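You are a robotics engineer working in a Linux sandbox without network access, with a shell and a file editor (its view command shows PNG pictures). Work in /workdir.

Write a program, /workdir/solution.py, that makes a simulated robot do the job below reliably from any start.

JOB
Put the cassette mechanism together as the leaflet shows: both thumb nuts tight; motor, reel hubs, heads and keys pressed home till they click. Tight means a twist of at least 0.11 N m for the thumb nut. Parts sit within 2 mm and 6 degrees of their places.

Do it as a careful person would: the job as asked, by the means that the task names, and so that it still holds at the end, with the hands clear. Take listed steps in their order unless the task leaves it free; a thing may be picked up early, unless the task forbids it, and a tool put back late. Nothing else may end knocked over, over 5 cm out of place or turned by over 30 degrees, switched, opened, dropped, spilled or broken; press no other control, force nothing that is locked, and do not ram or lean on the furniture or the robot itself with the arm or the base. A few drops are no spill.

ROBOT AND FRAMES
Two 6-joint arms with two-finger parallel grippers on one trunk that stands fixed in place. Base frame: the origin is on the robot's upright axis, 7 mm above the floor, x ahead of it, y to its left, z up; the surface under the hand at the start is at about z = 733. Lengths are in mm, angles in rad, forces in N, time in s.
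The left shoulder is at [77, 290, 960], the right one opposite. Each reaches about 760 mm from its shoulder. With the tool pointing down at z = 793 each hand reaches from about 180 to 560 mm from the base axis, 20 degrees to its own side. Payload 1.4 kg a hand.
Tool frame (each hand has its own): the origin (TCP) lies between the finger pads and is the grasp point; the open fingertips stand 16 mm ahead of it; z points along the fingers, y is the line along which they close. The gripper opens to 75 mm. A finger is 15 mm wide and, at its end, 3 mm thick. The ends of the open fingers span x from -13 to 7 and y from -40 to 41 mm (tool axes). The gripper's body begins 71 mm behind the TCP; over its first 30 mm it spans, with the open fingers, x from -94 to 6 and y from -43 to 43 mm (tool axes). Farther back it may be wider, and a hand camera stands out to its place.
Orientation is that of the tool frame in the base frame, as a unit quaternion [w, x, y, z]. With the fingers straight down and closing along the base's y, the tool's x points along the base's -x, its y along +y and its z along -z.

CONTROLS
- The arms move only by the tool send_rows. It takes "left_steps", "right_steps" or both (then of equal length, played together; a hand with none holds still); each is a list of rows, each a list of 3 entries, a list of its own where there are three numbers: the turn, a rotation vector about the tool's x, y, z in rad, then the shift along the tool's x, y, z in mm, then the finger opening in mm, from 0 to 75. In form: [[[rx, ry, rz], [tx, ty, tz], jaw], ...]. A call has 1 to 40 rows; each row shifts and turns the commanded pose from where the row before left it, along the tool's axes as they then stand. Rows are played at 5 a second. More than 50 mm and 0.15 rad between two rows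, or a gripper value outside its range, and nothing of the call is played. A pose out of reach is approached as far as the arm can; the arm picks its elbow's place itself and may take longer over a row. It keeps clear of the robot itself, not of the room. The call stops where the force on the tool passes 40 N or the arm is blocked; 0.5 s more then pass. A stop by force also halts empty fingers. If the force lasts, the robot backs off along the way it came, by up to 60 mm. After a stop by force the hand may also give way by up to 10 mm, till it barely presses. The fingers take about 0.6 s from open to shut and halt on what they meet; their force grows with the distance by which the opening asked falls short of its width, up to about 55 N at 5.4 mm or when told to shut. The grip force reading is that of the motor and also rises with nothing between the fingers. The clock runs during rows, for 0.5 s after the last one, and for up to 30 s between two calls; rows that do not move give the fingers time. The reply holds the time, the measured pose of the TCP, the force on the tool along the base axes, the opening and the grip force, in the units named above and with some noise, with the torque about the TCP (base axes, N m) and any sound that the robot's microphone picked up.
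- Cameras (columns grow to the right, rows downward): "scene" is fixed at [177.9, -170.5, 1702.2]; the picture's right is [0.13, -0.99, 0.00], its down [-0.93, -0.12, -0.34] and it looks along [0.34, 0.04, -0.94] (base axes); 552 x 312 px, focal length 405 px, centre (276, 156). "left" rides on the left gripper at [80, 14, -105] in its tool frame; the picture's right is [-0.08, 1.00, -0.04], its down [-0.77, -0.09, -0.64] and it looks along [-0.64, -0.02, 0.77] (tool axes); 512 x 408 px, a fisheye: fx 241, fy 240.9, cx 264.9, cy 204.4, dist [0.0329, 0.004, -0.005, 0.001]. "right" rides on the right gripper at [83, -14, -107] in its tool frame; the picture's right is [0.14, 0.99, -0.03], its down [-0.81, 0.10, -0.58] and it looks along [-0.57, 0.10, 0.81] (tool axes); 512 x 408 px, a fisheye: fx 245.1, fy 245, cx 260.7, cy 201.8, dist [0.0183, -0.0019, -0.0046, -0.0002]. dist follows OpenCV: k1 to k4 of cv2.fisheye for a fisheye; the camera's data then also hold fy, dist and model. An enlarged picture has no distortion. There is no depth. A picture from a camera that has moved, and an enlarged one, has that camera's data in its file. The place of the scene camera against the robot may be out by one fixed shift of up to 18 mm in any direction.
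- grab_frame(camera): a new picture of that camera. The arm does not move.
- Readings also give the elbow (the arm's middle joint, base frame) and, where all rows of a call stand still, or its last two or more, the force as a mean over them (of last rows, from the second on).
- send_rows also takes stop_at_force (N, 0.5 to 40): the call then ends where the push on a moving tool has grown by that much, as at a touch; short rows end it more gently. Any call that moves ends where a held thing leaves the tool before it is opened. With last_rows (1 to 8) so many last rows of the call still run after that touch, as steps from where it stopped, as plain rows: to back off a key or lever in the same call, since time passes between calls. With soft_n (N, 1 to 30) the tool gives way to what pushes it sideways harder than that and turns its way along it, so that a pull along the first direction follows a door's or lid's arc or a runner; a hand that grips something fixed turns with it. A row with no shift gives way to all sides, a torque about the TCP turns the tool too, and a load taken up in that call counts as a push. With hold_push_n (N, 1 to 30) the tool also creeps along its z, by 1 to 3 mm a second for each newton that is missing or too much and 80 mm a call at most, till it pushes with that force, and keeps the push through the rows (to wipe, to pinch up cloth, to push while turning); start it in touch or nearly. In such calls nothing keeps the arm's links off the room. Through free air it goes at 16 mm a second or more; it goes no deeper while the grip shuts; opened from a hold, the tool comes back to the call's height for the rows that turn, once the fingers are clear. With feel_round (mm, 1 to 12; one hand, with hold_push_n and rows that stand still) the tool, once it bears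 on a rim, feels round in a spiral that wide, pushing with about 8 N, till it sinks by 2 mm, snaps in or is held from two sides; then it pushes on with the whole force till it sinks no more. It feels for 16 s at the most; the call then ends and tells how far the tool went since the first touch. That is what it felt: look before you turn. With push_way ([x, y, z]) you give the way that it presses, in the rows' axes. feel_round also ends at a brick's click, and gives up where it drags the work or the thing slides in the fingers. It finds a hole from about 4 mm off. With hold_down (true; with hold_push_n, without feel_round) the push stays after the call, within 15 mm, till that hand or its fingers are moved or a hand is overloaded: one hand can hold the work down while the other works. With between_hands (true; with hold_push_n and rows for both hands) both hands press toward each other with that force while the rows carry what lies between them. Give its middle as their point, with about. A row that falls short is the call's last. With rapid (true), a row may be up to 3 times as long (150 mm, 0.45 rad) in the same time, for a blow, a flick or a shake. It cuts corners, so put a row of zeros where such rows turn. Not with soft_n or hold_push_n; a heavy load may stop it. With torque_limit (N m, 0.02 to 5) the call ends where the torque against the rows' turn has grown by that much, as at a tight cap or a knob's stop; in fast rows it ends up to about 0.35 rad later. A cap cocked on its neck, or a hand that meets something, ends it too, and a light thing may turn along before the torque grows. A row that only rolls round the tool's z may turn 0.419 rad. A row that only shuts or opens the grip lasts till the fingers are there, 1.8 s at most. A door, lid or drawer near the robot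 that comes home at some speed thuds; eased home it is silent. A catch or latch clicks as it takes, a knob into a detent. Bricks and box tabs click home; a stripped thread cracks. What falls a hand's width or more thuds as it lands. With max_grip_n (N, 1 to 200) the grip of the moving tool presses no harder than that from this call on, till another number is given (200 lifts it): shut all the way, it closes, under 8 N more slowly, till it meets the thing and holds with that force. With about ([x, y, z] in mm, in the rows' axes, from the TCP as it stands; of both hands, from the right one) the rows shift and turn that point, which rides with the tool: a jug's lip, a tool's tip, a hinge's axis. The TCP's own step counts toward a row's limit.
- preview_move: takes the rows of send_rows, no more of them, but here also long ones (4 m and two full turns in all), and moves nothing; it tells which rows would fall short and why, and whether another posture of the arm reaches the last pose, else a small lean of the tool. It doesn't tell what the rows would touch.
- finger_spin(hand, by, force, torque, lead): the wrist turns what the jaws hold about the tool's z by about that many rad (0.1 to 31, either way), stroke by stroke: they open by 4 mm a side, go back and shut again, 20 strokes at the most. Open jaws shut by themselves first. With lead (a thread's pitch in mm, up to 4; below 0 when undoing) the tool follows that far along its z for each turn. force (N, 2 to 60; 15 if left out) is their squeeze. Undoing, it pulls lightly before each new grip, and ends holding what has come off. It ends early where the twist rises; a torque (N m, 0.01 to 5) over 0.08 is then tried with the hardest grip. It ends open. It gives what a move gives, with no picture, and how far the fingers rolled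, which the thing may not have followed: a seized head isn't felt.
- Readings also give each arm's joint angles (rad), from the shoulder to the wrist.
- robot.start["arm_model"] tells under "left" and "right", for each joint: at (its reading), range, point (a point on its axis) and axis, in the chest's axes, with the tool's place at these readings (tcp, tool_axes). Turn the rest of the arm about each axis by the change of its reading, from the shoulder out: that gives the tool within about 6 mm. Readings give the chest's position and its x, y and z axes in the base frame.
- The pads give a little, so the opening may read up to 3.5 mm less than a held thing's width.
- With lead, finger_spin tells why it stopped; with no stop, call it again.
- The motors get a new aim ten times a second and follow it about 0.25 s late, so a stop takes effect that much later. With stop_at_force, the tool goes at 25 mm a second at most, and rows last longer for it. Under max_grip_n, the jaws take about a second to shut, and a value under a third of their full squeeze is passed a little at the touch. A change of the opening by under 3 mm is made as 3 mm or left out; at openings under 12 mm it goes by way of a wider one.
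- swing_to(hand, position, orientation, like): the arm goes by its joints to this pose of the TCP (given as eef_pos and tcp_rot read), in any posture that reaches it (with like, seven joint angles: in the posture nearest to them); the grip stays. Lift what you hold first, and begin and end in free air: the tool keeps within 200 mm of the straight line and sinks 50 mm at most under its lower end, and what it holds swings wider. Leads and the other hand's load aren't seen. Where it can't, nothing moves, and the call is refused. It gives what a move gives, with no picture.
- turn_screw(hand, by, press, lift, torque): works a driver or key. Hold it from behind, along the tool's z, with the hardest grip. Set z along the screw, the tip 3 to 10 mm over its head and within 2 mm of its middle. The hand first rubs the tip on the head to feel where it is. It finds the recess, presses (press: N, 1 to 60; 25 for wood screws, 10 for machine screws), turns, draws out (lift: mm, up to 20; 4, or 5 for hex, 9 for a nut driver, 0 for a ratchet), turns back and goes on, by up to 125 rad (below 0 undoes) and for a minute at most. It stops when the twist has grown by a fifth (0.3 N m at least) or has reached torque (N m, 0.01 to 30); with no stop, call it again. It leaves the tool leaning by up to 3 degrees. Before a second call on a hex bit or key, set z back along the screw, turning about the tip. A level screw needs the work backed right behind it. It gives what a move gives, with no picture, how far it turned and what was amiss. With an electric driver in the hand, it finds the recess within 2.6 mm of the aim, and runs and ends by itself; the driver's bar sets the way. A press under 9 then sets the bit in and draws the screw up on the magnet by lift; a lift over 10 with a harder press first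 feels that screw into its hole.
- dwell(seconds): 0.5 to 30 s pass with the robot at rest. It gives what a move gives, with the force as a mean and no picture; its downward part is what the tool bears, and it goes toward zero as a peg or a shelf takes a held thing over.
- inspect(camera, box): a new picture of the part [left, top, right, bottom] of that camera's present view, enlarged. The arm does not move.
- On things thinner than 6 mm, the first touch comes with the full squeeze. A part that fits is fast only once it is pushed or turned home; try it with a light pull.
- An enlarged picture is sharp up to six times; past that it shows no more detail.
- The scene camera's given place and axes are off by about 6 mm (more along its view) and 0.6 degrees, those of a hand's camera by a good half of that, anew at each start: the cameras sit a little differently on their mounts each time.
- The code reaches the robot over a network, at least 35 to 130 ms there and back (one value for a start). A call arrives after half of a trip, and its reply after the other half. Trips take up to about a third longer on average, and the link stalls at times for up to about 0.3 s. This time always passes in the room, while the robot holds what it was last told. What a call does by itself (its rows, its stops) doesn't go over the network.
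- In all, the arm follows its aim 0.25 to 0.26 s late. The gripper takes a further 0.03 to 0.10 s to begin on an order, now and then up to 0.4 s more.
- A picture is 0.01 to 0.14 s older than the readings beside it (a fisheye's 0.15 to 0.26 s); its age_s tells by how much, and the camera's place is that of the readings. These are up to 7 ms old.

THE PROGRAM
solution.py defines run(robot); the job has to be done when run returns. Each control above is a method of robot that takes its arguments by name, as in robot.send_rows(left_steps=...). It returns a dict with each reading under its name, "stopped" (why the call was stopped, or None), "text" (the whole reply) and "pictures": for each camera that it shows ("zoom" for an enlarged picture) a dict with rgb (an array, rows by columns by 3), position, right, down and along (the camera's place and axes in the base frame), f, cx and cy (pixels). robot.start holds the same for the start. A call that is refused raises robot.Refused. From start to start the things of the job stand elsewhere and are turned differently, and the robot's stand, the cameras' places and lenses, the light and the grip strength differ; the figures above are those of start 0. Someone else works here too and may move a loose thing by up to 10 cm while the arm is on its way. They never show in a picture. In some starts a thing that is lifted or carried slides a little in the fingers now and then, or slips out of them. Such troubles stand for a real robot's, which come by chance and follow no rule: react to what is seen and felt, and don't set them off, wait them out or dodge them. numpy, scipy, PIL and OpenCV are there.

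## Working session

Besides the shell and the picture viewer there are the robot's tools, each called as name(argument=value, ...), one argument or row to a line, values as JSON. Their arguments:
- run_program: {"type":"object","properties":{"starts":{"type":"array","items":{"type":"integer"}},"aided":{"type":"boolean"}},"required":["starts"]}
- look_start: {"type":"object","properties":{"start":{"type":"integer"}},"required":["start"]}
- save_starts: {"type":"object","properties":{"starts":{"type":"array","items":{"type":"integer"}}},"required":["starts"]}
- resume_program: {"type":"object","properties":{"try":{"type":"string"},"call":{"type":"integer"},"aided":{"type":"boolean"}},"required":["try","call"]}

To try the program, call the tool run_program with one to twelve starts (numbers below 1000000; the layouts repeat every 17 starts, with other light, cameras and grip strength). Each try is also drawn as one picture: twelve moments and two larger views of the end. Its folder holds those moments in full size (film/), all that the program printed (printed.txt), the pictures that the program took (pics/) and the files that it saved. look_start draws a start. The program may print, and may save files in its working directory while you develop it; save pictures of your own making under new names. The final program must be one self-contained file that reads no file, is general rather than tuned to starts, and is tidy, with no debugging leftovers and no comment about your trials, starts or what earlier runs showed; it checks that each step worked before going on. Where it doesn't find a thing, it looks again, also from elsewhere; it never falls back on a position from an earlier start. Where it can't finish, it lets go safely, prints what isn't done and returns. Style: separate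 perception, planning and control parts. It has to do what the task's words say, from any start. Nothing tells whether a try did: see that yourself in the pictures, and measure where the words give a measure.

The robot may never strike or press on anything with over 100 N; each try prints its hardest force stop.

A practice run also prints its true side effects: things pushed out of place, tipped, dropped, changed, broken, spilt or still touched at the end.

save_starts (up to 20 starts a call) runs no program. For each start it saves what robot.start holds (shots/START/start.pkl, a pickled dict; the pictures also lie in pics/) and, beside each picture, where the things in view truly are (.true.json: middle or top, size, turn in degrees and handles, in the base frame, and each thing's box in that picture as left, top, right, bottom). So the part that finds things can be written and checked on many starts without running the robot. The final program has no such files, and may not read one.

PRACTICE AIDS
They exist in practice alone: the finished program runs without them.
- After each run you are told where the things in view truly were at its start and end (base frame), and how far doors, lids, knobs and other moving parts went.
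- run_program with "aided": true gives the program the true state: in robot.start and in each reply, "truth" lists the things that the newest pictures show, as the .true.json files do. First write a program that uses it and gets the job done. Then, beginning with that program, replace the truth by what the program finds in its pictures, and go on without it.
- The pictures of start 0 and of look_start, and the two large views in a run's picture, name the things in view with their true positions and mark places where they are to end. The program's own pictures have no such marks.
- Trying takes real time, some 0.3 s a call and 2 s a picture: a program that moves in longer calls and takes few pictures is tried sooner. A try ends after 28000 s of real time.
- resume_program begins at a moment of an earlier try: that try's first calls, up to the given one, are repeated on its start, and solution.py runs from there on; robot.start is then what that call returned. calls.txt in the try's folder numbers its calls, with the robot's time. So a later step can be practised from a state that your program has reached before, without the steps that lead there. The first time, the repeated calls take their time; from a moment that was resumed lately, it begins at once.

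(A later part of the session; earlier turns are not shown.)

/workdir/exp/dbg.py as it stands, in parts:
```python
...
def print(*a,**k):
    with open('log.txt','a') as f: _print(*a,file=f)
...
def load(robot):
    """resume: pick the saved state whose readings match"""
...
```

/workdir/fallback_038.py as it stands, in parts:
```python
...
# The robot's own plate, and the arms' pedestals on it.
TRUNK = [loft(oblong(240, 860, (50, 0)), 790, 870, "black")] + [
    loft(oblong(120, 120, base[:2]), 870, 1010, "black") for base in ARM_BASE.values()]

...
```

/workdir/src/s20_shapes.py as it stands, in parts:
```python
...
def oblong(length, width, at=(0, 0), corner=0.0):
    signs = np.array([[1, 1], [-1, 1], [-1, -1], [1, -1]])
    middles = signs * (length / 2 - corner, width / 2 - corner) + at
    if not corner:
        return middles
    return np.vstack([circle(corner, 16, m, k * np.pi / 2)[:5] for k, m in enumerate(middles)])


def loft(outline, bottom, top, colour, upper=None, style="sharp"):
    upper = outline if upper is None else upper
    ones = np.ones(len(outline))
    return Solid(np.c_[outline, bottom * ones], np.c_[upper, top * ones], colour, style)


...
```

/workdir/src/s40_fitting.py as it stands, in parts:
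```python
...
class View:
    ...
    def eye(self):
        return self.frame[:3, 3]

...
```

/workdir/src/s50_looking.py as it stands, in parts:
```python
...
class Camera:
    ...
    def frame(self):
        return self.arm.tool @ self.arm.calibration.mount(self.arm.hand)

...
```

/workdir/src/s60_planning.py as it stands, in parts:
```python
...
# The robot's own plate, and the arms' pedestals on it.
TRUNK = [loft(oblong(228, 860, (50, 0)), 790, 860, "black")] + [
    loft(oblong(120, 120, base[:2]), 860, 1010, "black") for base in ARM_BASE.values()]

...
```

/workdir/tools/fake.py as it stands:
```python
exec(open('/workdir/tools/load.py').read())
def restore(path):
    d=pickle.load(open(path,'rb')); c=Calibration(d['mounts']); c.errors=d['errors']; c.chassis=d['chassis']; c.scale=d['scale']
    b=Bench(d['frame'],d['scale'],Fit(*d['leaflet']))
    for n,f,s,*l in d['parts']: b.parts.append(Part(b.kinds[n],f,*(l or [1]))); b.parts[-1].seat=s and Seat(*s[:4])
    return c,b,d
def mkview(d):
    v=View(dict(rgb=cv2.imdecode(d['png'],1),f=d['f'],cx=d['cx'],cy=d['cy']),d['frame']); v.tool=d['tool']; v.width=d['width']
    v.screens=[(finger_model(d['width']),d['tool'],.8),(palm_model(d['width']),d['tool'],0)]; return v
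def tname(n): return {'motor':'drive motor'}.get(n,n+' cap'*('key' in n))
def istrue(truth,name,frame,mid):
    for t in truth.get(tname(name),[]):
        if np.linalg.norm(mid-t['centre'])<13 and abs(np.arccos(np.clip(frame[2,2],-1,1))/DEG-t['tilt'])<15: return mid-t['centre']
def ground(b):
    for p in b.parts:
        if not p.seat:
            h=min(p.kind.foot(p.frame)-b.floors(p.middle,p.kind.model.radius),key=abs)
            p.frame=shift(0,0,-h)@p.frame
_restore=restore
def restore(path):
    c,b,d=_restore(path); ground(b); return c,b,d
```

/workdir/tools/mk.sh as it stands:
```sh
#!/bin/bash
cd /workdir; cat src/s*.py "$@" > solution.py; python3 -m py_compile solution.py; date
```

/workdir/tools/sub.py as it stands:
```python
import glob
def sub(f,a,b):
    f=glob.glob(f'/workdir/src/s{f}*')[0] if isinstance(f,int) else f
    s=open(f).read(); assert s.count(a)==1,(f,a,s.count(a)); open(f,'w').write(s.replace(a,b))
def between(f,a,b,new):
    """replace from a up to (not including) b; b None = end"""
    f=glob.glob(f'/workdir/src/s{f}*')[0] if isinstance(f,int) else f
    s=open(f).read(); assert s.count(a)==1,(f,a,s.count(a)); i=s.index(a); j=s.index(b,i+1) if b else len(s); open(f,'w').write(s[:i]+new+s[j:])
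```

View /tmp/m.png

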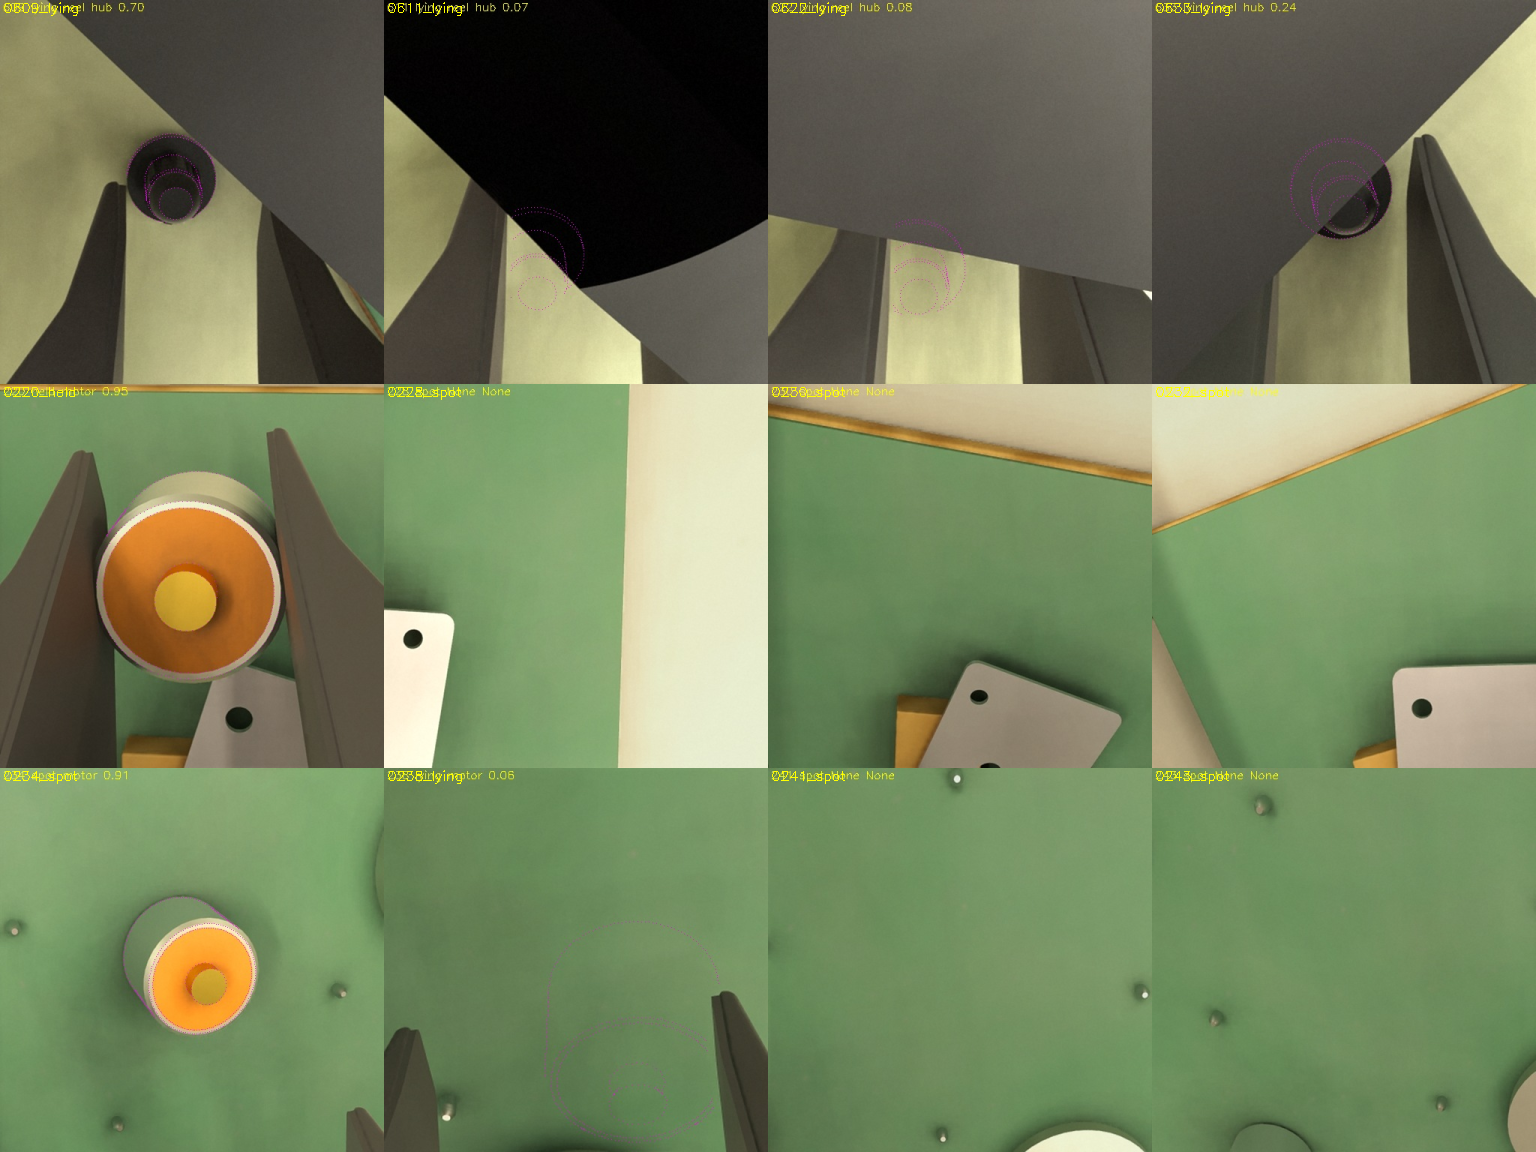

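```bash
cd /workdir && python3 - <<'EOF'
exec(open('tools/sub.py').read())
sub(60,'''[loft(oblong(228, 860, (50, 0)), 790, 860, "black")] + [
    loft(oblong(120, 120, base[:2]), 860, 1010''','''[loft(oblong(240, 860, (50, 0)), 790, 870, "black")] + [
    loft(oblong(120, 120, base[:2]), 870, 1010''')
EOF
tools/mk.sh; cat > /tmp/c.py <<'EOF'
exec(open('/workdir/tools/fake.py').read())
np.set_printoptions(precision=1,suppress=True,linewidth=170)
# where do the plate's edges lie, seen from these views?
for n,px in {609:[(50,0),(384,300)],611:[(0,95),(195,288)],622:[(0,214),(384,288)],633:[(360,0),(125,275)]}.items():
    v=mkview(pickle.load(open(f'runs/045_start156/dump/0{n}_refind_lying.pkl','rb'))['view']); print(n,v.eye)
    for u,w in np.array(px)/.75:
        r=v.frame[:3,:3]@np.r_[(u-v.centre[0])/v.focal,(w-v.centre[1])/v.focal,1]
        print('    ',[v.eye+r*(z-v.eye[2])/r[2] for z in (870,850,830,790)])
EOF
python3 /tmp/c.py
```

```text
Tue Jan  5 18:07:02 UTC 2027
609 [  69.6 -429.   897.1]
     [array([  71. , -432.9,  870. ]), array([  72.1, -435.8,  850. ]), array([  73.1, -438.7,  830. ]), array([  75.2, -444.5,  790. ])]
     [array([  84.4, -432.6,  870. ]), array([  95.4, -435.2,  850. ]), array([ 106.3, -437.9,  830. ]), array([ 128.1, -443.2,  790. ])]
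611 [  67.8 -429.2  874.5]
     [array([  68.2, -430.5,  870. ]), array([  70.3, -436.3,  850. ]), array([  72.4, -442.2,  830. ]), array([  76.6, -453.9,  790. ])]
     [array([  69.6, -430.6,  870. ]), array([  77.9, -436.9,  850. ]), array([  86.2, -443.1,  830. ]), array([ 102.8, -455.7,  790. ])]
622 [  94.5 -428.1  880.2]
     [array([  93.9, -431.1,  870. ]), array([  92.7, -436.9,  850. ]), array([  91.5, -442.8,  830. ]), array([  89.1, -454.5,  790. ])]
     [array([  98.2, -431.1,  870. ]), array([ 105.6, -436.8,  850. ]), array([ 113. , -442.6,  830. ]), array([ 127.7, -454.2,  790. ])]
633 [ 132.2 -430.   880.7]
     [array([ 133.6, -432.1,  870. ]), array([ 136.3, -436.2,  850. ]), array([ 138.9, -440.2,  830. ]), array([ 144.2, -448.4,  790. ])]
     [array([ 129.7, -432.4,  870. ]), array([ 124.9, -436.9,  850. ]), array([ 120.2, -441.5,  830. ]), array([ 110.7, -450.6,  790. ])]
```

```bash
cd /workdir && ls src tools exp && wc -l src/*.py
```

```text
exp:
bd.py
cal2.py
cal3.py
cal4.py
ch2.py
chassis_ba.py
dbg.py
e1.py
e10.py
e11.py
e12.py
e13.py
e14.py
e15.py
e16.py
e17.py
e18.py
e2.py
e20.py
e21.py
e3.py
e4.py
e5.py
e6.py
e7.py
e8.py
e9.py
fing.py
k1.py
kin.py
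lib0.py
lib1.py
parts.py
prep.py
var

src:
s10_geometry.py
s15_kinematics.py
s20_shapes.py
s30_things.py
s40_fitting.py
s45_calibration.py
s50_looking.py
s55_parts.py
s60_planning.py
s70_arm.py
s80_station.py
s85_handling.py
s90_job.py

tools:
crops.py
ends.py
fake.py
gentle.py
lg.sh
lm.py
load.py
mk.sh
mont.py
near.py
plan_all.py
plan_test.py
plot.py
rec_test.py
seatlib.py
sub.py
taps.py
why.py
    90 src/s10_geometry.py
    67 src/s15_kinematics.py
   136 src/s20_shapes.py
   327 src/s30_things.py
   239 src/s40_fitting.py
   104 src/s45_calibration.py
   145 src/s50_looking.py
   201 src/s55_parts.py
   465 src/s60_planning.py
   150 src/s70_arm.py
   253 src/s80_station.py
   337 src/s85_handling.py
   144 src/s90_job.py
  2658 total
```

```bash
cd /workdir && cat src/s70_arm.py src/s80_station.py
```

```text
# =====================================================================================
# CONTROL: one arm
# =====================================================================================


class Setback(Exception):
    """A step didn't go as planned; it may be tried again."""


class Halted(Setback):
    """The robot ended a move early."""


class Unseen(Setback):
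    """Something couldn't be made out in a picture."""


def read_tool(reply, hand):
    w, x, y, z = reply[f"{hand}_tcp_rot"]
    return pose(Rotation.from_quat([x, y, z, w]).as_matrix(), reply[f"{hand}_eef_pos"])


class Arm:
    """Drives an arm by its joints. They stick, slip and give, so moves are trimmed by how the last ones
    ended, and pushes go through their springs."""

    LAG = DEG * np.array([0.13, 0.42, 0.25, 0.15, 0.27, 0.23])  # how far friction keeps a joint behind
    TRAIL = 3.5  # and the tool, as it goes up or down
    STIFFNESS = np.array([80, 80, 80, 10, 10, 10.0])  # N m a radian

    def __init__(self, robot, hand, calibration, hear):
        self.robot, self.hand, self.calibration, self.hear = robot, hand, calibration, hear
        self.opening, self.play = 75.0, np.zeros(6)
        self._read(robot.start)
        self.command = self.joints

    def _read(self, reply):
        self.read_tool = read_tool(reply, self.hand)
        self.joints = backward(self.hand, self.read_tool)
        self.width = reply[f"{self.hand}_gripper_width"]
        self.force = np.array(reply[f"{self.hand}_contact_force"])

    @property
    def posture(self):
        return Posture(self.joints, self.play)

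    @property
    def tool(self):
        return self.calibration.tool(self.hand, self.posture)

    @property
    def aim(self):
        """Where the command would have the tool."""
        return self.calibration.tool(self.hand, Posture(self.command, 0.0))

    def joints_for(self, tool):
        return self.calibration.motor_joints(self.hand, tool)

    def _rows(self, target):
        """Rows that take the command to these joints."""
        for count in itertools.count(1):
            frames = forward(self.hand, np.linspace(self.command, target, count + 1))
            steps = np.array([step_between(a, b) for a, b in zip(frames, frames[1:])])
            if np.linalg.norm(steps[:, :3], axis=1).max() < 0.145 and np.linalg.norm(steps[:, 3:], axis=1).max() < 45:
                self.play = np.clip(self.play + (target - self.command) / (self.LAG + 0.1 * DEG), -1, 1)
                self.command = target
                return [[step[:3].tolist(), step[3:].tolist(), float(self.opening)] for step in steps]

    def follow(self, postures, **options):
        """Command these joints one after the other."""
        rows = [row for posture in postures for row in self._rows(posture)]
        for k in range(0, len(rows), 40):
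            reply = self.robot.send_rows(**{f"{self.hand}_steps": rows[k:k + 40]}, **options)
            self._read(reply)
            for sound in ("snap", "click", "pop"):
                if sound in reply["text"]:
                    self.hear(sound, apply(self.tool, (0, 0, 12)))
            if reply["stopped"] or "out of reach" in reply["text"]:
                self.command = self.joints
                raise Halted(f"the {self.hand} arm was stopped: {reply['stopped'] or 'out of reach'}")

    def go(self, postures):
        """Follow the postures and come to rest."""
        self.follow([*postures, postures[-1]])

    def turn_against(self, postures, torque):
        """Follow the postures till the twist on the tool has grown by that much (N m); tell whether it has."""
        try:
            self.follow([*postures, postures[-1]], torque_limit=torque)
        except Halted as stop:
            if "torque grew" not in str(stop):
                raise
            return True
        return False

    def line(self, start, end, pace=3.0):
        """Commands that lead straight from one tool frame to another."""
        step = step_between(start, end)
        shares = np.linspace(0, 1, 2 + int(np.linalg.norm(step[3:]) / pace))[1:]
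        return self.joints_for(np.array([nudge(start, share * step) for share in shares]))

    def above(self, tool, height):
        """The frame at a height over another, and as far out from under the robot's plate as it has to be."""
        tops = np.array([shift(out, 0, height) @ tool for out in range(0, 60, 2)])
        return tops[np.argmax(plate_room(self.hand, self.joints_for(tops), self.width) > 3)]

    def descend(self, tool, height, share=0.5, most=2.5):
        """Go up to a height over a frame, come straight down to it and trim; tell whether the tool got down.
        On the way the first joint comes from one side, which takes up its play."""
        top = self.above(tool, height + self.TRAIL)
        down = self.line(top, shift(0, 0, -self.TRAIL) @ tool)
        down[:3, 0] += DEG * np.array([0.55, 0.35, 0.15])
        self.go([*self.line(self.aim, top, 20), self.joints_for(top), *down])
        self.trim(tool, share, most)
        return self.tool[2, 3] < tool[2, 3] + 4

    def trim(self, tool, share, most=2.5):
        """Take a share of how far the tool is off a frame to be an error of all commands.
        What goes beyond the most (mm) is put down to a touch."""
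        limit = most * np.repeat((0.005, 1), 3)
        reached = nudge(tool, np.clip(step_between(tool, self.tool), -limit, limit))
        self.command = self.command + share * (self.joints_for(reached) - self.joints_for(tool))

    def sink(self, depth):
        self.go(self.line(self.aim, shift(0, 0, -depth) @ self.aim))

    def rise(self, height):
        top = self.above(self.tool, height)
        for _ in range(4):
            self.go(self.line(self.aim, shift(0, 0, self.TRAIL) @ top, 6))
            if self.tool[2, 3] > top[2, 3] - 8:
                break
            self.trim(top, 0.8, 20)

    def relax(self):
        """Stop pressing on whatever the tool touches."""
        self.go([(self.command + self.joints) / 2, self.joints])

    def pushing(self, point, force):
        """The change of command that presses on a point with a force (N)."""
        to_read = self.read_tool @ inv(self.tool)
        torques = to_read[:3, :3] @ force / 1000 @ jacobian(self.hand, self.joints, apply(to_read, point))[3:]
        return torques * (1 / self.STIFFNESS + self.calibration.errors[self.hand][1]) + self.LAG * np.tanh(
            torques / (self.STIFFNESS * self.LAG))

    def set_fingers(self, opening):
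        self.opening = min(opening, 75.0)
        self.follow([self.command] * 2)


# =====================================================================================
# CONTROL: moving about the bench and looking round
# =====================================================================================


def raised_posture(hand, place, yaw):
    side = SIDES[hand]
    return backward(hand, pose(rot(side * yaw * EZ) @ rot(-0.45 * EY) @ TOOL_DOWN, np.multiply(place, (1, side, 1))))


class Station:
    """The two arms with their cameras at the bench. One arm works at a time, while the other waits aside."""

    OVERVIEW = {hand: raised_posture(hand, (330, 330, 1040), -0.35) for hand in SIDES}
    ASIDE = {hand: raised_posture(hand, (290, 450, 1040), 0.3) for hand in SIDES}

    def __init__(self, robot):
        start = robot.start
        self.calibration = Calibration({hand: inv(read_tool(start, hand)) @ camera_frame(start["pictures"][hand])
                                        for hand in SIDES})
        self.arms = {hand: Arm(robot, hand, self.calibration, self._hear) for hand in SIDES}
        self.cameras = {hand: Camera(robot, arm) for hand, arm in self.arms.items()}
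        self.at_work = set(SIDES)
        self.bench = self.lookouts = None

    def _hear(self, sound, fingertips):
        """A part snaps as it goes home, and pops if it comes loose again: the nearest one that could."""
        loose = sound == "pop"
        parts = [part for part in (self.bench.parts if self.bench else [])
                 if part.kind.hold == "click" and part.fast == loose and np.linalg.norm(part.middle - fingertips) < 45]
        if parts:
            part = min(parts, key=lambda part: np.linalg.norm((part.middle - fingertips)[:2]))
            part.fast, part.home = not loose, False

    def room(self, without=None):
        return Room(self.bench, self.calibration, without)

    def travel(self, hand, goal, held=None):
        """Go to a posture by a clear route."""
        for other in self.at_work - {hand}:
            self.step_aside(other)
        self.at_work.add(hand)
        self._go(hand, goal, held)

    def step_aside(self, hand):
        self._go(hand, self.ASIDE[hand])
        self.at_work.discard(hand)

    def _go(self, hand, goal, held=None):
        arm = self.arms[hand]
        load = apply(inv(arm.tool) @ held.frame, held.kind.plain.corners[::3]) if held else ()
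        route = self.room(held).route(hand, arm.joints, goal, arm.opening, load)
        if route is None:
            raise Setback(f"the {hand} arm has no clear way")
        arm.go(route + [goal])

    def set_bench(self, behind=None, leaflet=None):
        """Take the bench to be where the calibration has it; an unseen leaflet is taken to stand close behind."""
        self.bench = Bench(self.calibration.chassis, self.calibration.scale, leaflet)
        if leaflet is None:
            self.bench.leaflet = Fit(leaflet_frame(self.bench, behind), 0, 0, 0, None, 1.55)
        room = self.room()
        self.lookouts = {hand: Lookouts(hand, room) for hand in SIDES}

    def get_bearings(self):
        """Find the board, and learn the errors of both arms by looking at the chassis from many sides."""
        for hand, arm in self.arms.items():
            arm.go([self.OVERVIEW[hand]])
        self.calibration.chassis = find_board([camera.whole() for camera in self.cameras.values()])
        for hand, arm in self.arms.items():
            arm.go([self.ASIDE[hand]])
        self.at_work.clear()
        self.set_bench(behind=70)
        for hand in sorted(SIDES, key=lambda hand: np.linalg.norm(ARM_BASE[hand] - self.bench.frame[:3, 3])):
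            self._calibrate(hand)

    def _calibrate(self, hand):
        arm, calibration = self.arms[hand], self.calibration
        visited, sightings, fingers = [], 0, 0
        while sightings < 9 or fingers < 2:
            if len(visited) > 18:
                raise Setback(f"the {hand} camera can't make out the chassis and its own fingers")
            middle, lookouts = apply(calibration.chassis, CHASSIS_MIDDLE), self.lookouts[hand]
            costs = lookouts.costs(middle, (330, 260, 180)[sightings % 3], (0.75, 0.6)[sightings % 2])
            if visited:
                costs -= 2.5 * np.linalg.norm(lookouts.joints[:, None] - visited, axis=2).min(1)
            visited.append(lookouts.joints[costs.argmin()])
            arm.opening = 75 - 20 * (fingers == 1)
            self.travel(hand, visited[-1])
            if fingers < 2:
                fingers += self._sight_fingers(hand)
            view = self.cameras[hand].view(middle, 135 if sightings else 190)
            seen = find_chassis(view, self.bench.chassis.scaled(calibration.scale / self.bench.scale), calibration.chassis)
            if seen.support > 0.55 and seen.count > 120:
                calibration.add(hand, arm.posture, inv(view.frame) @ seen.frame)
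                sightings += 1
                if sightings in (1, 3, 9):
                    calibration.solve()
                    self.set_bench(behind=115)

    def _sight_fingers(self, hand):
        arm = self.arms[hand]
        view = self.cameras[hand].view(apply(arm.tool, (0, 0, 0)), 25 + 0.6 * arm.width)
        seen = find_fingers(view, arm.tool, arm.width)
        if seen.support > 0.6:
            doubt = np.linalg.inv(seen.information) + np.linalg.inv(stiffness(0.002, 0.15))
            self.calibration.finger_fits.append(
                (hand, inv(view.frame) @ seen.frame, np.linalg.cholesky(np.linalg.inv(doubt)).T))
        return seen.support > 0.6

    def views_of(self, point, radius, distance, normal=EZ):
        """Views of a point of a surface from one lookout after another, each from a new side."""
        eyes = []
        while True:
            options = []
            for hand in SIDES:
                lookouts = self.lookouts[hand]
                costs = lookouts.costs(point, distance, 0.65, normal) + 1.5 * (hand not in self.at_work)
                costs += 0.4 * np.abs(lookouts.joints - self.arms[hand].joints).max(1)
                for eye in eyes:
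                    costs += 6 * np.exp(8 * (unit(lookouts.cameras[:, :3, 3] - point) @ unit(eye - point) - 1))
                options.append((costs.min(), hand, costs.argmin()))
            _, hand, best = min(options)
            self.arms[hand].opening = 75
            self.travel(hand, self.lookouts[hand].joints[best])
            view = self.cameras[hand].view(point, radius)
            eyes.append(view.eye)
            yield view

    def read_leaflet(self):
        """Find the leaflet, and read from it in which order the keys go."""
        views, guess = [], leaflet_frame(self.bench, 170)
        for view in itertools.islice(self.views_of(apply(guess, (0, 150, 0)), 330, 480, guess[:3, 2]), 8):
            views = views[-1:] + [view]
            leaflet = find_leaflet(views, self.bench)
            if leaflet.support > 0.55 and leaflet.count > 200:
                break
        else:
            raise Setback("the leaflet wasn't found")
        self.set_bench(leaflet=leaflet)
        drawing = apply(leaflet.frame, leaflet.scale * Model(top_view_solids()).middle)
        orders = []
        for view in itertools.islice(self.views_of(drawing, 75, 280, leaflet.frame[:3, 2]), 8):
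            order = read_key_order(view, leaflet)
            if order and order in orders:
                return order
            orders.append(order)
        raise Setback("the order of the keys couldn't be read from the leaflet")

    def missing(self, names):
        """Which of the parts named aren't known for sure."""
        return Counter(names) - Counter(part.kind.name for part in self.bench.parts if part.sure)

    def search(self, names, looks, near=None):
        """Look over the bench, first near a point, till all the parts named are known or the looks are spent."""
        bench = self.bench
        grid = np.stack(np.meshgrid(np.arange(-540, 541, 24), np.arange(-264, 313, 24), [BOARD_TOP]), -1).reshape(-1, 3)
        cells = apply(bench.frame, bench.scale * (grid + np.r_[BOARD_MIDDLE, 0]))
        on_leaflet = apply(inv(bench.leaflet.frame), cells)
        cells = cells[bench.on_table(cells) & (cells[:, 0] > np.where(np.abs(cells[:, 1]) < 440, 150, 70))
                      & ((np.abs(on_leaflet[:, 0]) > LEAFLET_SIZE[0] / 2) | (on_leaflet[:, 2] > 0))]
        chance = np.exp(-np.maximum(bench.beyond_board(cells) - 50, 0) / 25)
        if near is not None:
            chance *= 0.02 + np.exp(-(np.linalg.norm(cells - near, axis=1) / 110) ** 2)
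        covers, tried = {}, []
        for hand, lookouts in self.lookouts.items():
            distance, slope, off = lookouts.sight(cells)
            covers[hand] = ((distance < 350) & (off < 0.47)) * np.clip((slope - 0.5) / 0.25, 0, 1).astype(np.float32)
        for look in range(looks):
            if not self.missing(names):
                return
            gains = {hand: covers[hand] @ chance * (1 if hand in self.at_work else 0.6) for hand in SIDES}
            hand = max(gains, key=lambda hand: gains[hand].max())
            camera, lookouts, best = self.cameras[hand], self.lookouts[hand], gains[hand].argmax()
            self.arms[hand].opening = 75
            self.travel(hand, lookouts.joints[best])
            view = camera.view(apply(camera.frame, 100 * Lookouts.BEST_SIGHT), 62)
            spots = unexplained_spots(view, bench)
            likely = (bench.beyond_board(spots) < 70 + 8 * look) & bench.on_table(spots)
            if near is None and look < 10:
                likely &= ~bench.on_chassis(spots)
            for spot in spots[likely & view.shows_well(spots)][:20]:
                if self.missing(names) and sum(np.linalg.norm(spot - other) < 12 for other in tried) < 2 + look // 5:
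                    tried.append(spot)
                    self._identify(camera, view, spot, bench.kinds[names[0]] if len(set(names)) == 1 else None)
            chance *= 1 - 0.92 * covers[hand][best] * view.shows_well(cells)
            covers[hand][np.linalg.norm(lookouts.cameras[:, :3, 3] - view.eye, axis=1) < 70] *= 0.6

    def _identify(self, camera, view, spot, lost):
        """Look closely at a spot of a wide view, and note the part that lies there."""
        bench = self.bench
        there = [part for part in bench.parts if not part.seat and part.kind.plain.hides(
            apply(inv(part.frame), view.eye), apply(inv(part.frame), [2 * spot - view.eye]), 2)[0]]
        if any(part.sure for part in there):
            return
        bench.parts = [part for part in bench.parts if part not in there]
        for large in (True, False):
            found = recognise(view if large else camera.view(spot, 42), bench, spot,
                              [kind for kind in bench.kinds.values() if kind.large == large], lost)
            others = [part for part in bench.parts if part.sure and part.kind.large <= large]
            if found and all(np.linalg.norm(found.middle - other.middle) > 10 for other in others):
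                there.append(found)
                if found.likeness > 0.7:
                    break
        bench.parts += sorted(there, key=lambda part: part.likeness)[-1:]

    def look_again(self, part):
        """Look closely at where a part should lie, and note what lies there in its stead; that may be None."""
        bench, found = self.bench, []
        bench.parts.remove(part)
        kinds = [kind for kind in bench.kinds.values() if kind.large == part.kind.large]
        for view in itertools.islice(self.views_of(part.middle, part.kind.model.radius + 25, 200), 3):
            seen = recognise(view, bench, part.middle, kinds, part.kind)
            if seen:
                seen.likeness += 0.15 * any(seen.agrees_with(other) for other in found)
                found.append(seen)
                if seen.likeness > 0.62:
                    break
        best = max(found, key=lambda part: part.likeness, default=None)
        bench.parts += [best] if best else []
        return best

    def check(self, part):
        """Look from a few sides how far a part stands proud of its place; if it isn't seen there, it counts as loose."""
        bench, radius = self.bench, part.kind.model.radius + 20
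        self.refind_chassis()
        place = pose(part.frame[:3, :3], apply(bench.frame, part.seat.place))
        for view in itertools.islice(self.views_of(part.middle, radius, 200), 4):
            seen = refind_lying(view.among(bench.things(part, sure=True), part.middle, radius), part.kind, place)
            proud = standing(view, part.kind, seen.frame, place, 4)
            if seen.support > 0.5 and proud is not None:
                return proud
        part.seat, part.fast = None, False
        part.doubt()
        raise Setback(f"the {part.kind.name} isn't in its seat")

    def refind_chassis(self):
        """Look whether the board has slid."""
        bench = self.bench
        middle = apply(bench.frame, CHASSIS_MIDDLE)
        for view in itertools.islice(self.views_of(middle, 135, 260), 3):
            view.screens += [(part.kind.plain, part.frame, 1.0) for part in bench.parts if part.seat]
            seen = find_chassis(view, bench.chassis, bench.frame)
            if seen.support > 0.55 and seen.count > 100:
                return bench.slide(seen.frame, 1)

    def withdraw(self):
        """Take both hands clear of the work."""
        for hand in sorted(self.at_work):
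            with contextlib.suppress(Setback):
                self.step_aside(hand)
```

```bash
cd /workdir && cat src/s85_handling.py
```

```text
# =====================================================================================
# CONTROL: handling a part
# =====================================================================================


class Handling:
    """One hand's work on one part: taking it, and setting it down, putting it in its seat or making it fast."""

    # Where to aim after taps that missed a seat: toward the camera and across, in parts of the seat's slack.
    AIMS = 0.8 * np.array([(0, 0), (0, 0), (-1, 0), (1, 0), (-2, 0), (2, 0), (0, 1), (0, -1), (0, 0)])
    GENTLE_PRESS, FULL_PRESS = 18, 26  # N
    NUT_TORQUE = 0.19  # N m; well over the twist that is asked for, as the reading is coarse

    def __init__(self, station, part, carry):
        self.station, self.bench, self.part, self.carry = station, station.bench, part, carry
        self.arm, self.camera = station.arms[carry.hand], station.cameras[carry.hand]
        self.grasp, self.taken_at, self.goal = carry.grasp, None, None
        self.chassis = self.bench.frame  # as this hand's camera last saw it

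    # ---- looking

    def _close_view(self):
        part, radius = self.part, self.part.kind.model.radius + 9
        things = [(model, shift(0, 0, -2.5 * (model.radius > 24)) @ frame)  # what it may lie on mustn't hide it
                  for model, frame in self.bench.things(part, sure=True)]
        return self.camera.view(part.middle, radius).among(things, part.middle, radius)

    def _see_lying(self, within=np.inf):
        view = self._close_view()
        seen = refind_lying(view, self.part.kind, self.part.frame)
        if seen.support < 0.5 or np.linalg.norm((seen.frame - self.part.frame)[:3, 3]) > within:
            raise Unseen(f"the {self.part.kind.name} isn't where it was")
        self.part.frame = seen.frame
        return view

    def _see_held(self):
        part, tool = self.part, self.arm.tool
        if not -4 < self.arm.width - self.carry.width < 2.5:
            raise Setback(f"the {part.kind.name} isn't in the fingers as it should be")
        part.frame = tool @ inv(self.grasp)
        view = self._close_view()
        seen = refind_held(view, part.kind, part.frame, tool)
        if seen.support < 0.45:
            raise Unseen(f"the {part.kind.name} can't be made out in the fingers")
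        part.frame, self.grasp = seen.frame, inv(seen.frame) @ tool
        return view

    def _see_seat(self, close, place):
        """Where the part of a close view is, in the frame of its place on the chassis."""
        part = self.part
        views = [close, self.camera.view(apply(self.camera.frame, 100 * Lookouts.BEST_SIGHT) + 0.4 * (part.middle - close.eye), 100)]
        fitted = [(other.kind.plain, self.chassis @ inv(self.bench.frame) @ other.frame, 1.0)
                  for other in self.bench.parts if other.seat and other is not part]
        for view in views:
            view.screens = view.screens[:2] + fitted + [(part.kind.plain, part.frame, 1.0)]
        seen = refind_chassis(*views, self.bench.chassis, self.chassis)
        if seen.support < 0.45:
            raise Unseen("the chassis can't be made out")
        self.chassis = seen.frame
        return inv(self.chassis @ place) @ part.frame

    def _see_in_touch(self, place):
        """Where the held part is, in the frame of its place, while a load bends the arm off its readings."""
        off, unloaded = shift(EZ) @ self._reckon(place), self.chassis
        with contextlib.suppress(Unseen):
            off = self._see_seat(self._see_held(), place)
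        self.chassis = unloaded
        return off

    def _reckon(self, place):
        """Where the held part is, in the frame of its place, going by the arm's readings."""
        return inv(self.chassis @ place) @ self.arm.tool @ inv(self.grasp)

    # ---- taking and letting go

    def _come_down(self, tool, held=None):
        arm, self.goal = self.arm, tool
        self.station.travel(arm.hand, arm.joints_for(arm.above(tool, 18)), held)
        arm.descend(tool, 15, 0.8, 10)

    def _headroom(self):
        """How far over the grasp the fingers are clear of the part."""
        part = self.part
        return apply(part.frame, part.kind.plain.corners)[:, 2].max() + 10 - fingertip_height(part.frame @ self.grasp, self.carry.opening)

    def _miss(self):
        """How far the tool is off the grasp, along its axes."""
        return step_between(self.part.frame @ self.grasp, self.arm.tool)[3:]

    def hover(self):
        """Go over the part and look at it; tell how far it lies beside where the plan has it."""
        planned = self.part.frame
        self.arm.set_fingers(self.carry.opening)
        self._come_down(self.arm.above(planned @ self.grasp, self._headroom()))
        self._see_lying()
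        return np.linalg.norm(((self.part.frame - planned) @ self.grasp)[:2, 3])

    def straddle(self):
        """Bring the open fingers down round the part."""
        arm, part, blocked = self.arm, self.part, 0
        for attempt in range(8):
            tool, leeway = part.frame @ self.grasp, np.array([1, 1.8, 1]) * (1 + 0.15 * attempt)
            blocked += not arm.descend(tool, self._headroom())
            if blocked == 3:
                break
            if attempt % 2 or np.linalg.norm(self._miss() / leeway) < 1.5:
                self._see_lying(within=8)
                if np.linalg.norm(self._miss() / leeway) < 1:
                    return
        if part.seat or not self._could_pinch():
            raise Setback(f"the fingers didn't get round the {part.kind.name}")

    def _could_pinch(self):
        """Whether the fingers, though short of the grasp, are seen to be far enough round the part."""
        self._see_lying(within=8)
        cost, one, other = np.ravel(Pinches(self.part.kind).rate((inv(self.part.frame) @ self.arm.tool)[None]))
        return cost < 0.7 * Pinches.POOR and 2 * max(one, -other) < self.arm.width + 0.5

    def grip(self):
        arm = self.arm
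        self.taken_at = arm.tool
        if self.carry.grounded:
            arm.sink(3)
            arm.set_fingers(self.carry.width + 1.5)  # a finger that slides off an edge gets deeper
        arm.set_fingers(0)
        self.grasp = inv(self.part.frame) @ arm.tool @ shift(-self._miss() * EY)

    def lift(self):
        self.arm.rise(self._headroom())
        self._see_held()

    def set_down(self, tool):
        """Lower the part to the surface under a frame of the tool, and let it go there."""
        arm, part = self.arm, self.part
        floor = self.station.room(part).under(part.kind, tool @ inv(self.grasp))

        def height(tool):
            return min(part.kind.foot(tool @ inv(self.grasp)), fingertip_height(tool, arm.width)) - floor

        self._come_down(shift(0, 0, 6 - height(tool)) @ tool, part)
        arm.sink(height(arm.tool) + 4)
        self.let_go()

    def set_aside(self):
        """Set the part down on the bare board, the same way up as it lay; if there is no room, where it lay."""
        part = self.part
        part.frame = self.arm.tool @ inv(self.grasp)
        tool = plan_setting_aside(self.station.room(part), self.arm.hand, part.kind, self.taken_at @ inv(self.grasp),
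                                  self.grasp, self.carry.width)
        self.set_down(self.taken_at if tool is None else tool)

    def let_go(self):
        """Open the fingers and rise; a part that isn't in its seat is taken to come to rest on what lies below."""
        arm, part = self.arm, self.part
        arm.relax()
        part.frame = arm.tool @ inv(self.grasp)
        if part.seat:
            place = self._nearest_place()
            part.frame = self.chassis @ shift(0, 0, max(self._reckon(place)[2, 3], 0)) @ place
        else:
            down = max(part.kind.rests, key=lambda down: -part.frame[2, :3] @ down)
            frame = turn(swing(part.frame[:3, :3] @ down, -EZ), part.middle) @ part.frame
            part.frame = shift(0, 0, self.station.room(part).under(part.kind, frame) - part.kind.foot(frame)) @ frame
            part.doubt()
        opening = max(self.carry.width, arm.width + 2) + TIGHT_GAP
        rims = [2 * grip.flange for grip in part.kind.grips if 0 < 2 * grip.flange < opening + 6]  # a fingertip may catch on these
        arm.set_fingers(max([opening] + [rim + TIGHT_GAP for rim in rims]))
        try:
            arm.rise(30)
        except Halted:  # the call ends early if a finger has brushed the part
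            arm.rise(20)

    def break_off(self, on_the_spot):
        """Get the hand free after a setback; a loose part that it holds is set aside, or down on the spot."""
        arm = self.arm
        if arm.opening:
            arm.rise(30)
        elif self.part.seat or arm.width < 1.5:
            self.let_go()
        elif on_the_spot:
            self.set_down(arm.tool)
        else:
            arm.relax()
            arm.rise(30)
            self.set_aside()

    # ---- seating

    def _best_place(self, seat):
        """The part's frame on the chassis, turned the way that suits the hand."""
        places = shift(seat.place) @ self.part.kind.twins
        room = self.station.room(self.part)
        costs = np.min([room.pose_costs(self.arm.hand, shift(0, 0, proud) @ self.bench.frame @ places @ self.grasp,
                                        self.carry.width) + 2 * proud for proud in range(5)], 0)
        if not np.isfinite(costs.min()):
            raise Setback(f"the {self.part.kind.name} can't be fitted as it is held")
        return places[costs.argmin()]

    def _nearest_place(self):
        """The part's frame on the chassis, turned most nearly as the part is."""
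        part = self.part
        return min(shift(part.seat.place) @ part.kind.twins, key=lambda twin: np.abs(self.chassis @ twin - part.frame)[:3, :3].max())

    def insert(self, seat):
        """Put the held part in its seat, press it home if it clicks, and let it go."""
        part, height = self.part, None
        try:
            height = self._enter(seat, self._best_place(seat))
        finally:
            part.seat = seat if part.fast or height is not None else None
        if part.kind.hold != "click":
            self.arm.rise(-2 * self.arm.TRAIL - height - 2 * (part.kind.hold == "loose"))
        self.let_go()

    def _enter(self, seat, place):
        """Tap the part on its seat till it slips in; tell how far it then has to go."""
        arm, taps, blocked = self.arm, 0, 0
        self._come_down(self.chassis @ shift(0, 0, seat.depth + 7) @ place @ self.grasp, self.part)
        self._see_seat(self._see_held(), place)
        sight = rot(heading(apply(inv(self.chassis), self.camera.frame[:3, 3]) - seat.place) * EZ)
        for attempt in range(36):
            aimed = shift(sight[:, :2] @ self.AIMS[taps] * seat.slack) @ place
            tool = self.chassis @ shift(0, 0, seat.depth + 1.2) @ aimed @ self.grasp
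            if not arm.descend(tool, 10):
                blocked += 1
                if blocked == 4:
                    break
                arm.rise(12)
                self._see_seat(self._see_held(), place)
                continue
            leeway = seat.slack * (0.55 + 0.02 * attempt)
            if aside(self.part.kind, self._reckon(aimed)) > leeway:
                continue
            if taps or seat.slack < 1.3:
                off = self._see_seat(self._see_held(), aimed)
                if taps and off[2, 3] < seat.depth - 2:  # it has caught in the seat after all, and lifts the chassis
                    arm.sink(seat.depth - off[2, 3] + 2)
                    return self._see_seat(self._see_held(), place)[2, 3]
                if aside(self.part.kind, off) > 1.2 * leeway:
                    continue
            height = self._tap(seat, place)
            if height is not None:
                return height
            taps += 1
            if taps == len(self.AIMS):
                break
        raise Setback(f"the {self.part.kind.name} didn't find its seat")

    def _tap(self, seat, place):
        """Bear down on the seat; tell how far the part has yet to go, or None if it didn't slip in.
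        A leaning tool is lowered only just to the touch, or it would skid."""
        arm, kind = self.arm, self.part.kind
        beyond = np.interp(angle_between(arm.tool[:3, 2], -EZ) / DEG, (20, 45), (5.8, 1.2))
        arm.sink(max(self._reckon(place)[2, 3] - seat.depth, 0) + beyond)
        if self._reckon(place)[2, 3] > seat.depth - 4:
            self.wiggle(2 if kind.large else 5, 0.2)
        if kind.hold == "click":
            return self._press_in(seat, place)
        off = self._see_in_touch(place)
        height, beside = off[2, 3], aside(kind, off)
        return height if beside < 4.5 and height < seat.depth - np.interp(beside, (1, 2.5), (1.7, 3.5)) else None

    def _press_in(self, seat, place):
        """Press a part that bears on its seat till it clicks: gently while it is on the rim, fully once it has entered."""
        part, force = self.part, 0
        while not part.fast:
            off = self._see_in_touch(place)
            height, beside = off[2, 3], aside(part.kind, off)
            if force == self.FULL_PRESS:
                return height if beside < 3.5 and height < 0.55 * seat.depth else None
            if beside < 4.5 and height < seat.depth - 1.5:
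                force = self.FULL_PRESS
            elif beside < 2.8 and not force:
                force = self.GENTLE_PRESS
                self.wiggle(10, 0.3)
            else:
                return None
            self.press(force)
        return 0.0

    def wiggle(self, force, slant):
        """Press down and a little to all sides in turn, so that the part slides down its lead-in."""
        arm = self.arm
        point, rest = (arm.tool @ inv(self.grasp))[:3, 3], arm.joints
        round_about = [(slant * np.cos(angle), slant * np.sin(angle), -1) for angle in np.arange(6) * np.pi / 3]
        arm.go([rest + arm.pushing(point, force * np.array(way)) for way in [-0.7 * EZ, -EZ, *round_about, -EZ, -0.4 * EZ]])

    def press(self, most):
        """Press the held part down, harder and harder, till it clicks or the most force (N) is reached."""
        arm, force = self.arm, 2
        point, rest = (arm.tool @ inv(self.grasp))[:3, 3], arm.joints
        while not self.part.fast and force < most and np.linalg.norm(arm.force) < 33:
            force += 4
            arm.follow([rest + arm.pushing(point, share * force * -EZ) for share in (0.9, 1)])
        arm.follow([rest + arm.pushing(point, force / 2 * -EZ), arm.joints])

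    def tighten(self, stroke):
        """Turn the straddled nut stroke by stroke, till it has stood against the torque twice running."""
        arm, part = self.arm, self.part
        axis, start, stands = part.frame[:3, 3], part.frame @ self.grasp, 0
        lowest = start[2, 3] - np.clip((apply(inv(self.chassis), axis) - part.seat.place)[2] - 1, 0, 4)

        def arc(first, last, pace, push=0.0):
            angles = np.linspace(first, last, 2 + int(abs(last - first) / pace))[1:]
            return arm.joints_for(np.array([shift(0, 0, -push) @ turn(-angle * EZ, axis) @ start for angle in angles]))

        for count in range(int(10 * 2 * np.pi / stroke)):
            arm.set_fingers(0)
            postures = arc(0, min(stroke, 1), 0.07) if stands else arc(0, stroke, 0.14, arm.TRAIL + 2 if count < 3 else 1.5)
            stands = stands + 1 if arm.turn_against(postures, self.NUT_TORQUE) else 0
            turned = -rotvec(arm.tool @ inv(start))[2]
            arm.relax()
            arm.set_fingers(self.carry.opening)
            part.fast = stands == 2
            if part.fast:
                break
            start[2, 3] = max(start[2, 3] - NUT_PITCH * turned / (2 * np.pi), lowest)
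            arm.go(arc(turned, 0, 0.14))
            arm.trim(start, 0.3)
            for _ in range(4):
                if np.linalg.norm(step_between(start, arm.tool)[3:] / (2, 3, 2)) < 1:
                    break
                arm.descend(start, 5)
        arm.rise(30)

    def check(self):
        """Look how far the part, now let go, stands proud of its place; None if it isn't seen in its seat."""
        part, place, proud = self.part, self._nearest_place(), None
        with contextlib.suppress(Setback):
            view = self._see_lying()
            self._see_seat(view, place)
            self.bench.slide(self.chassis, 0.3)
            proud = standing(view, part.kind, part.frame, self.chassis @ place, 3)
        part.frame = self.bench.frame @ place
        return proud
```

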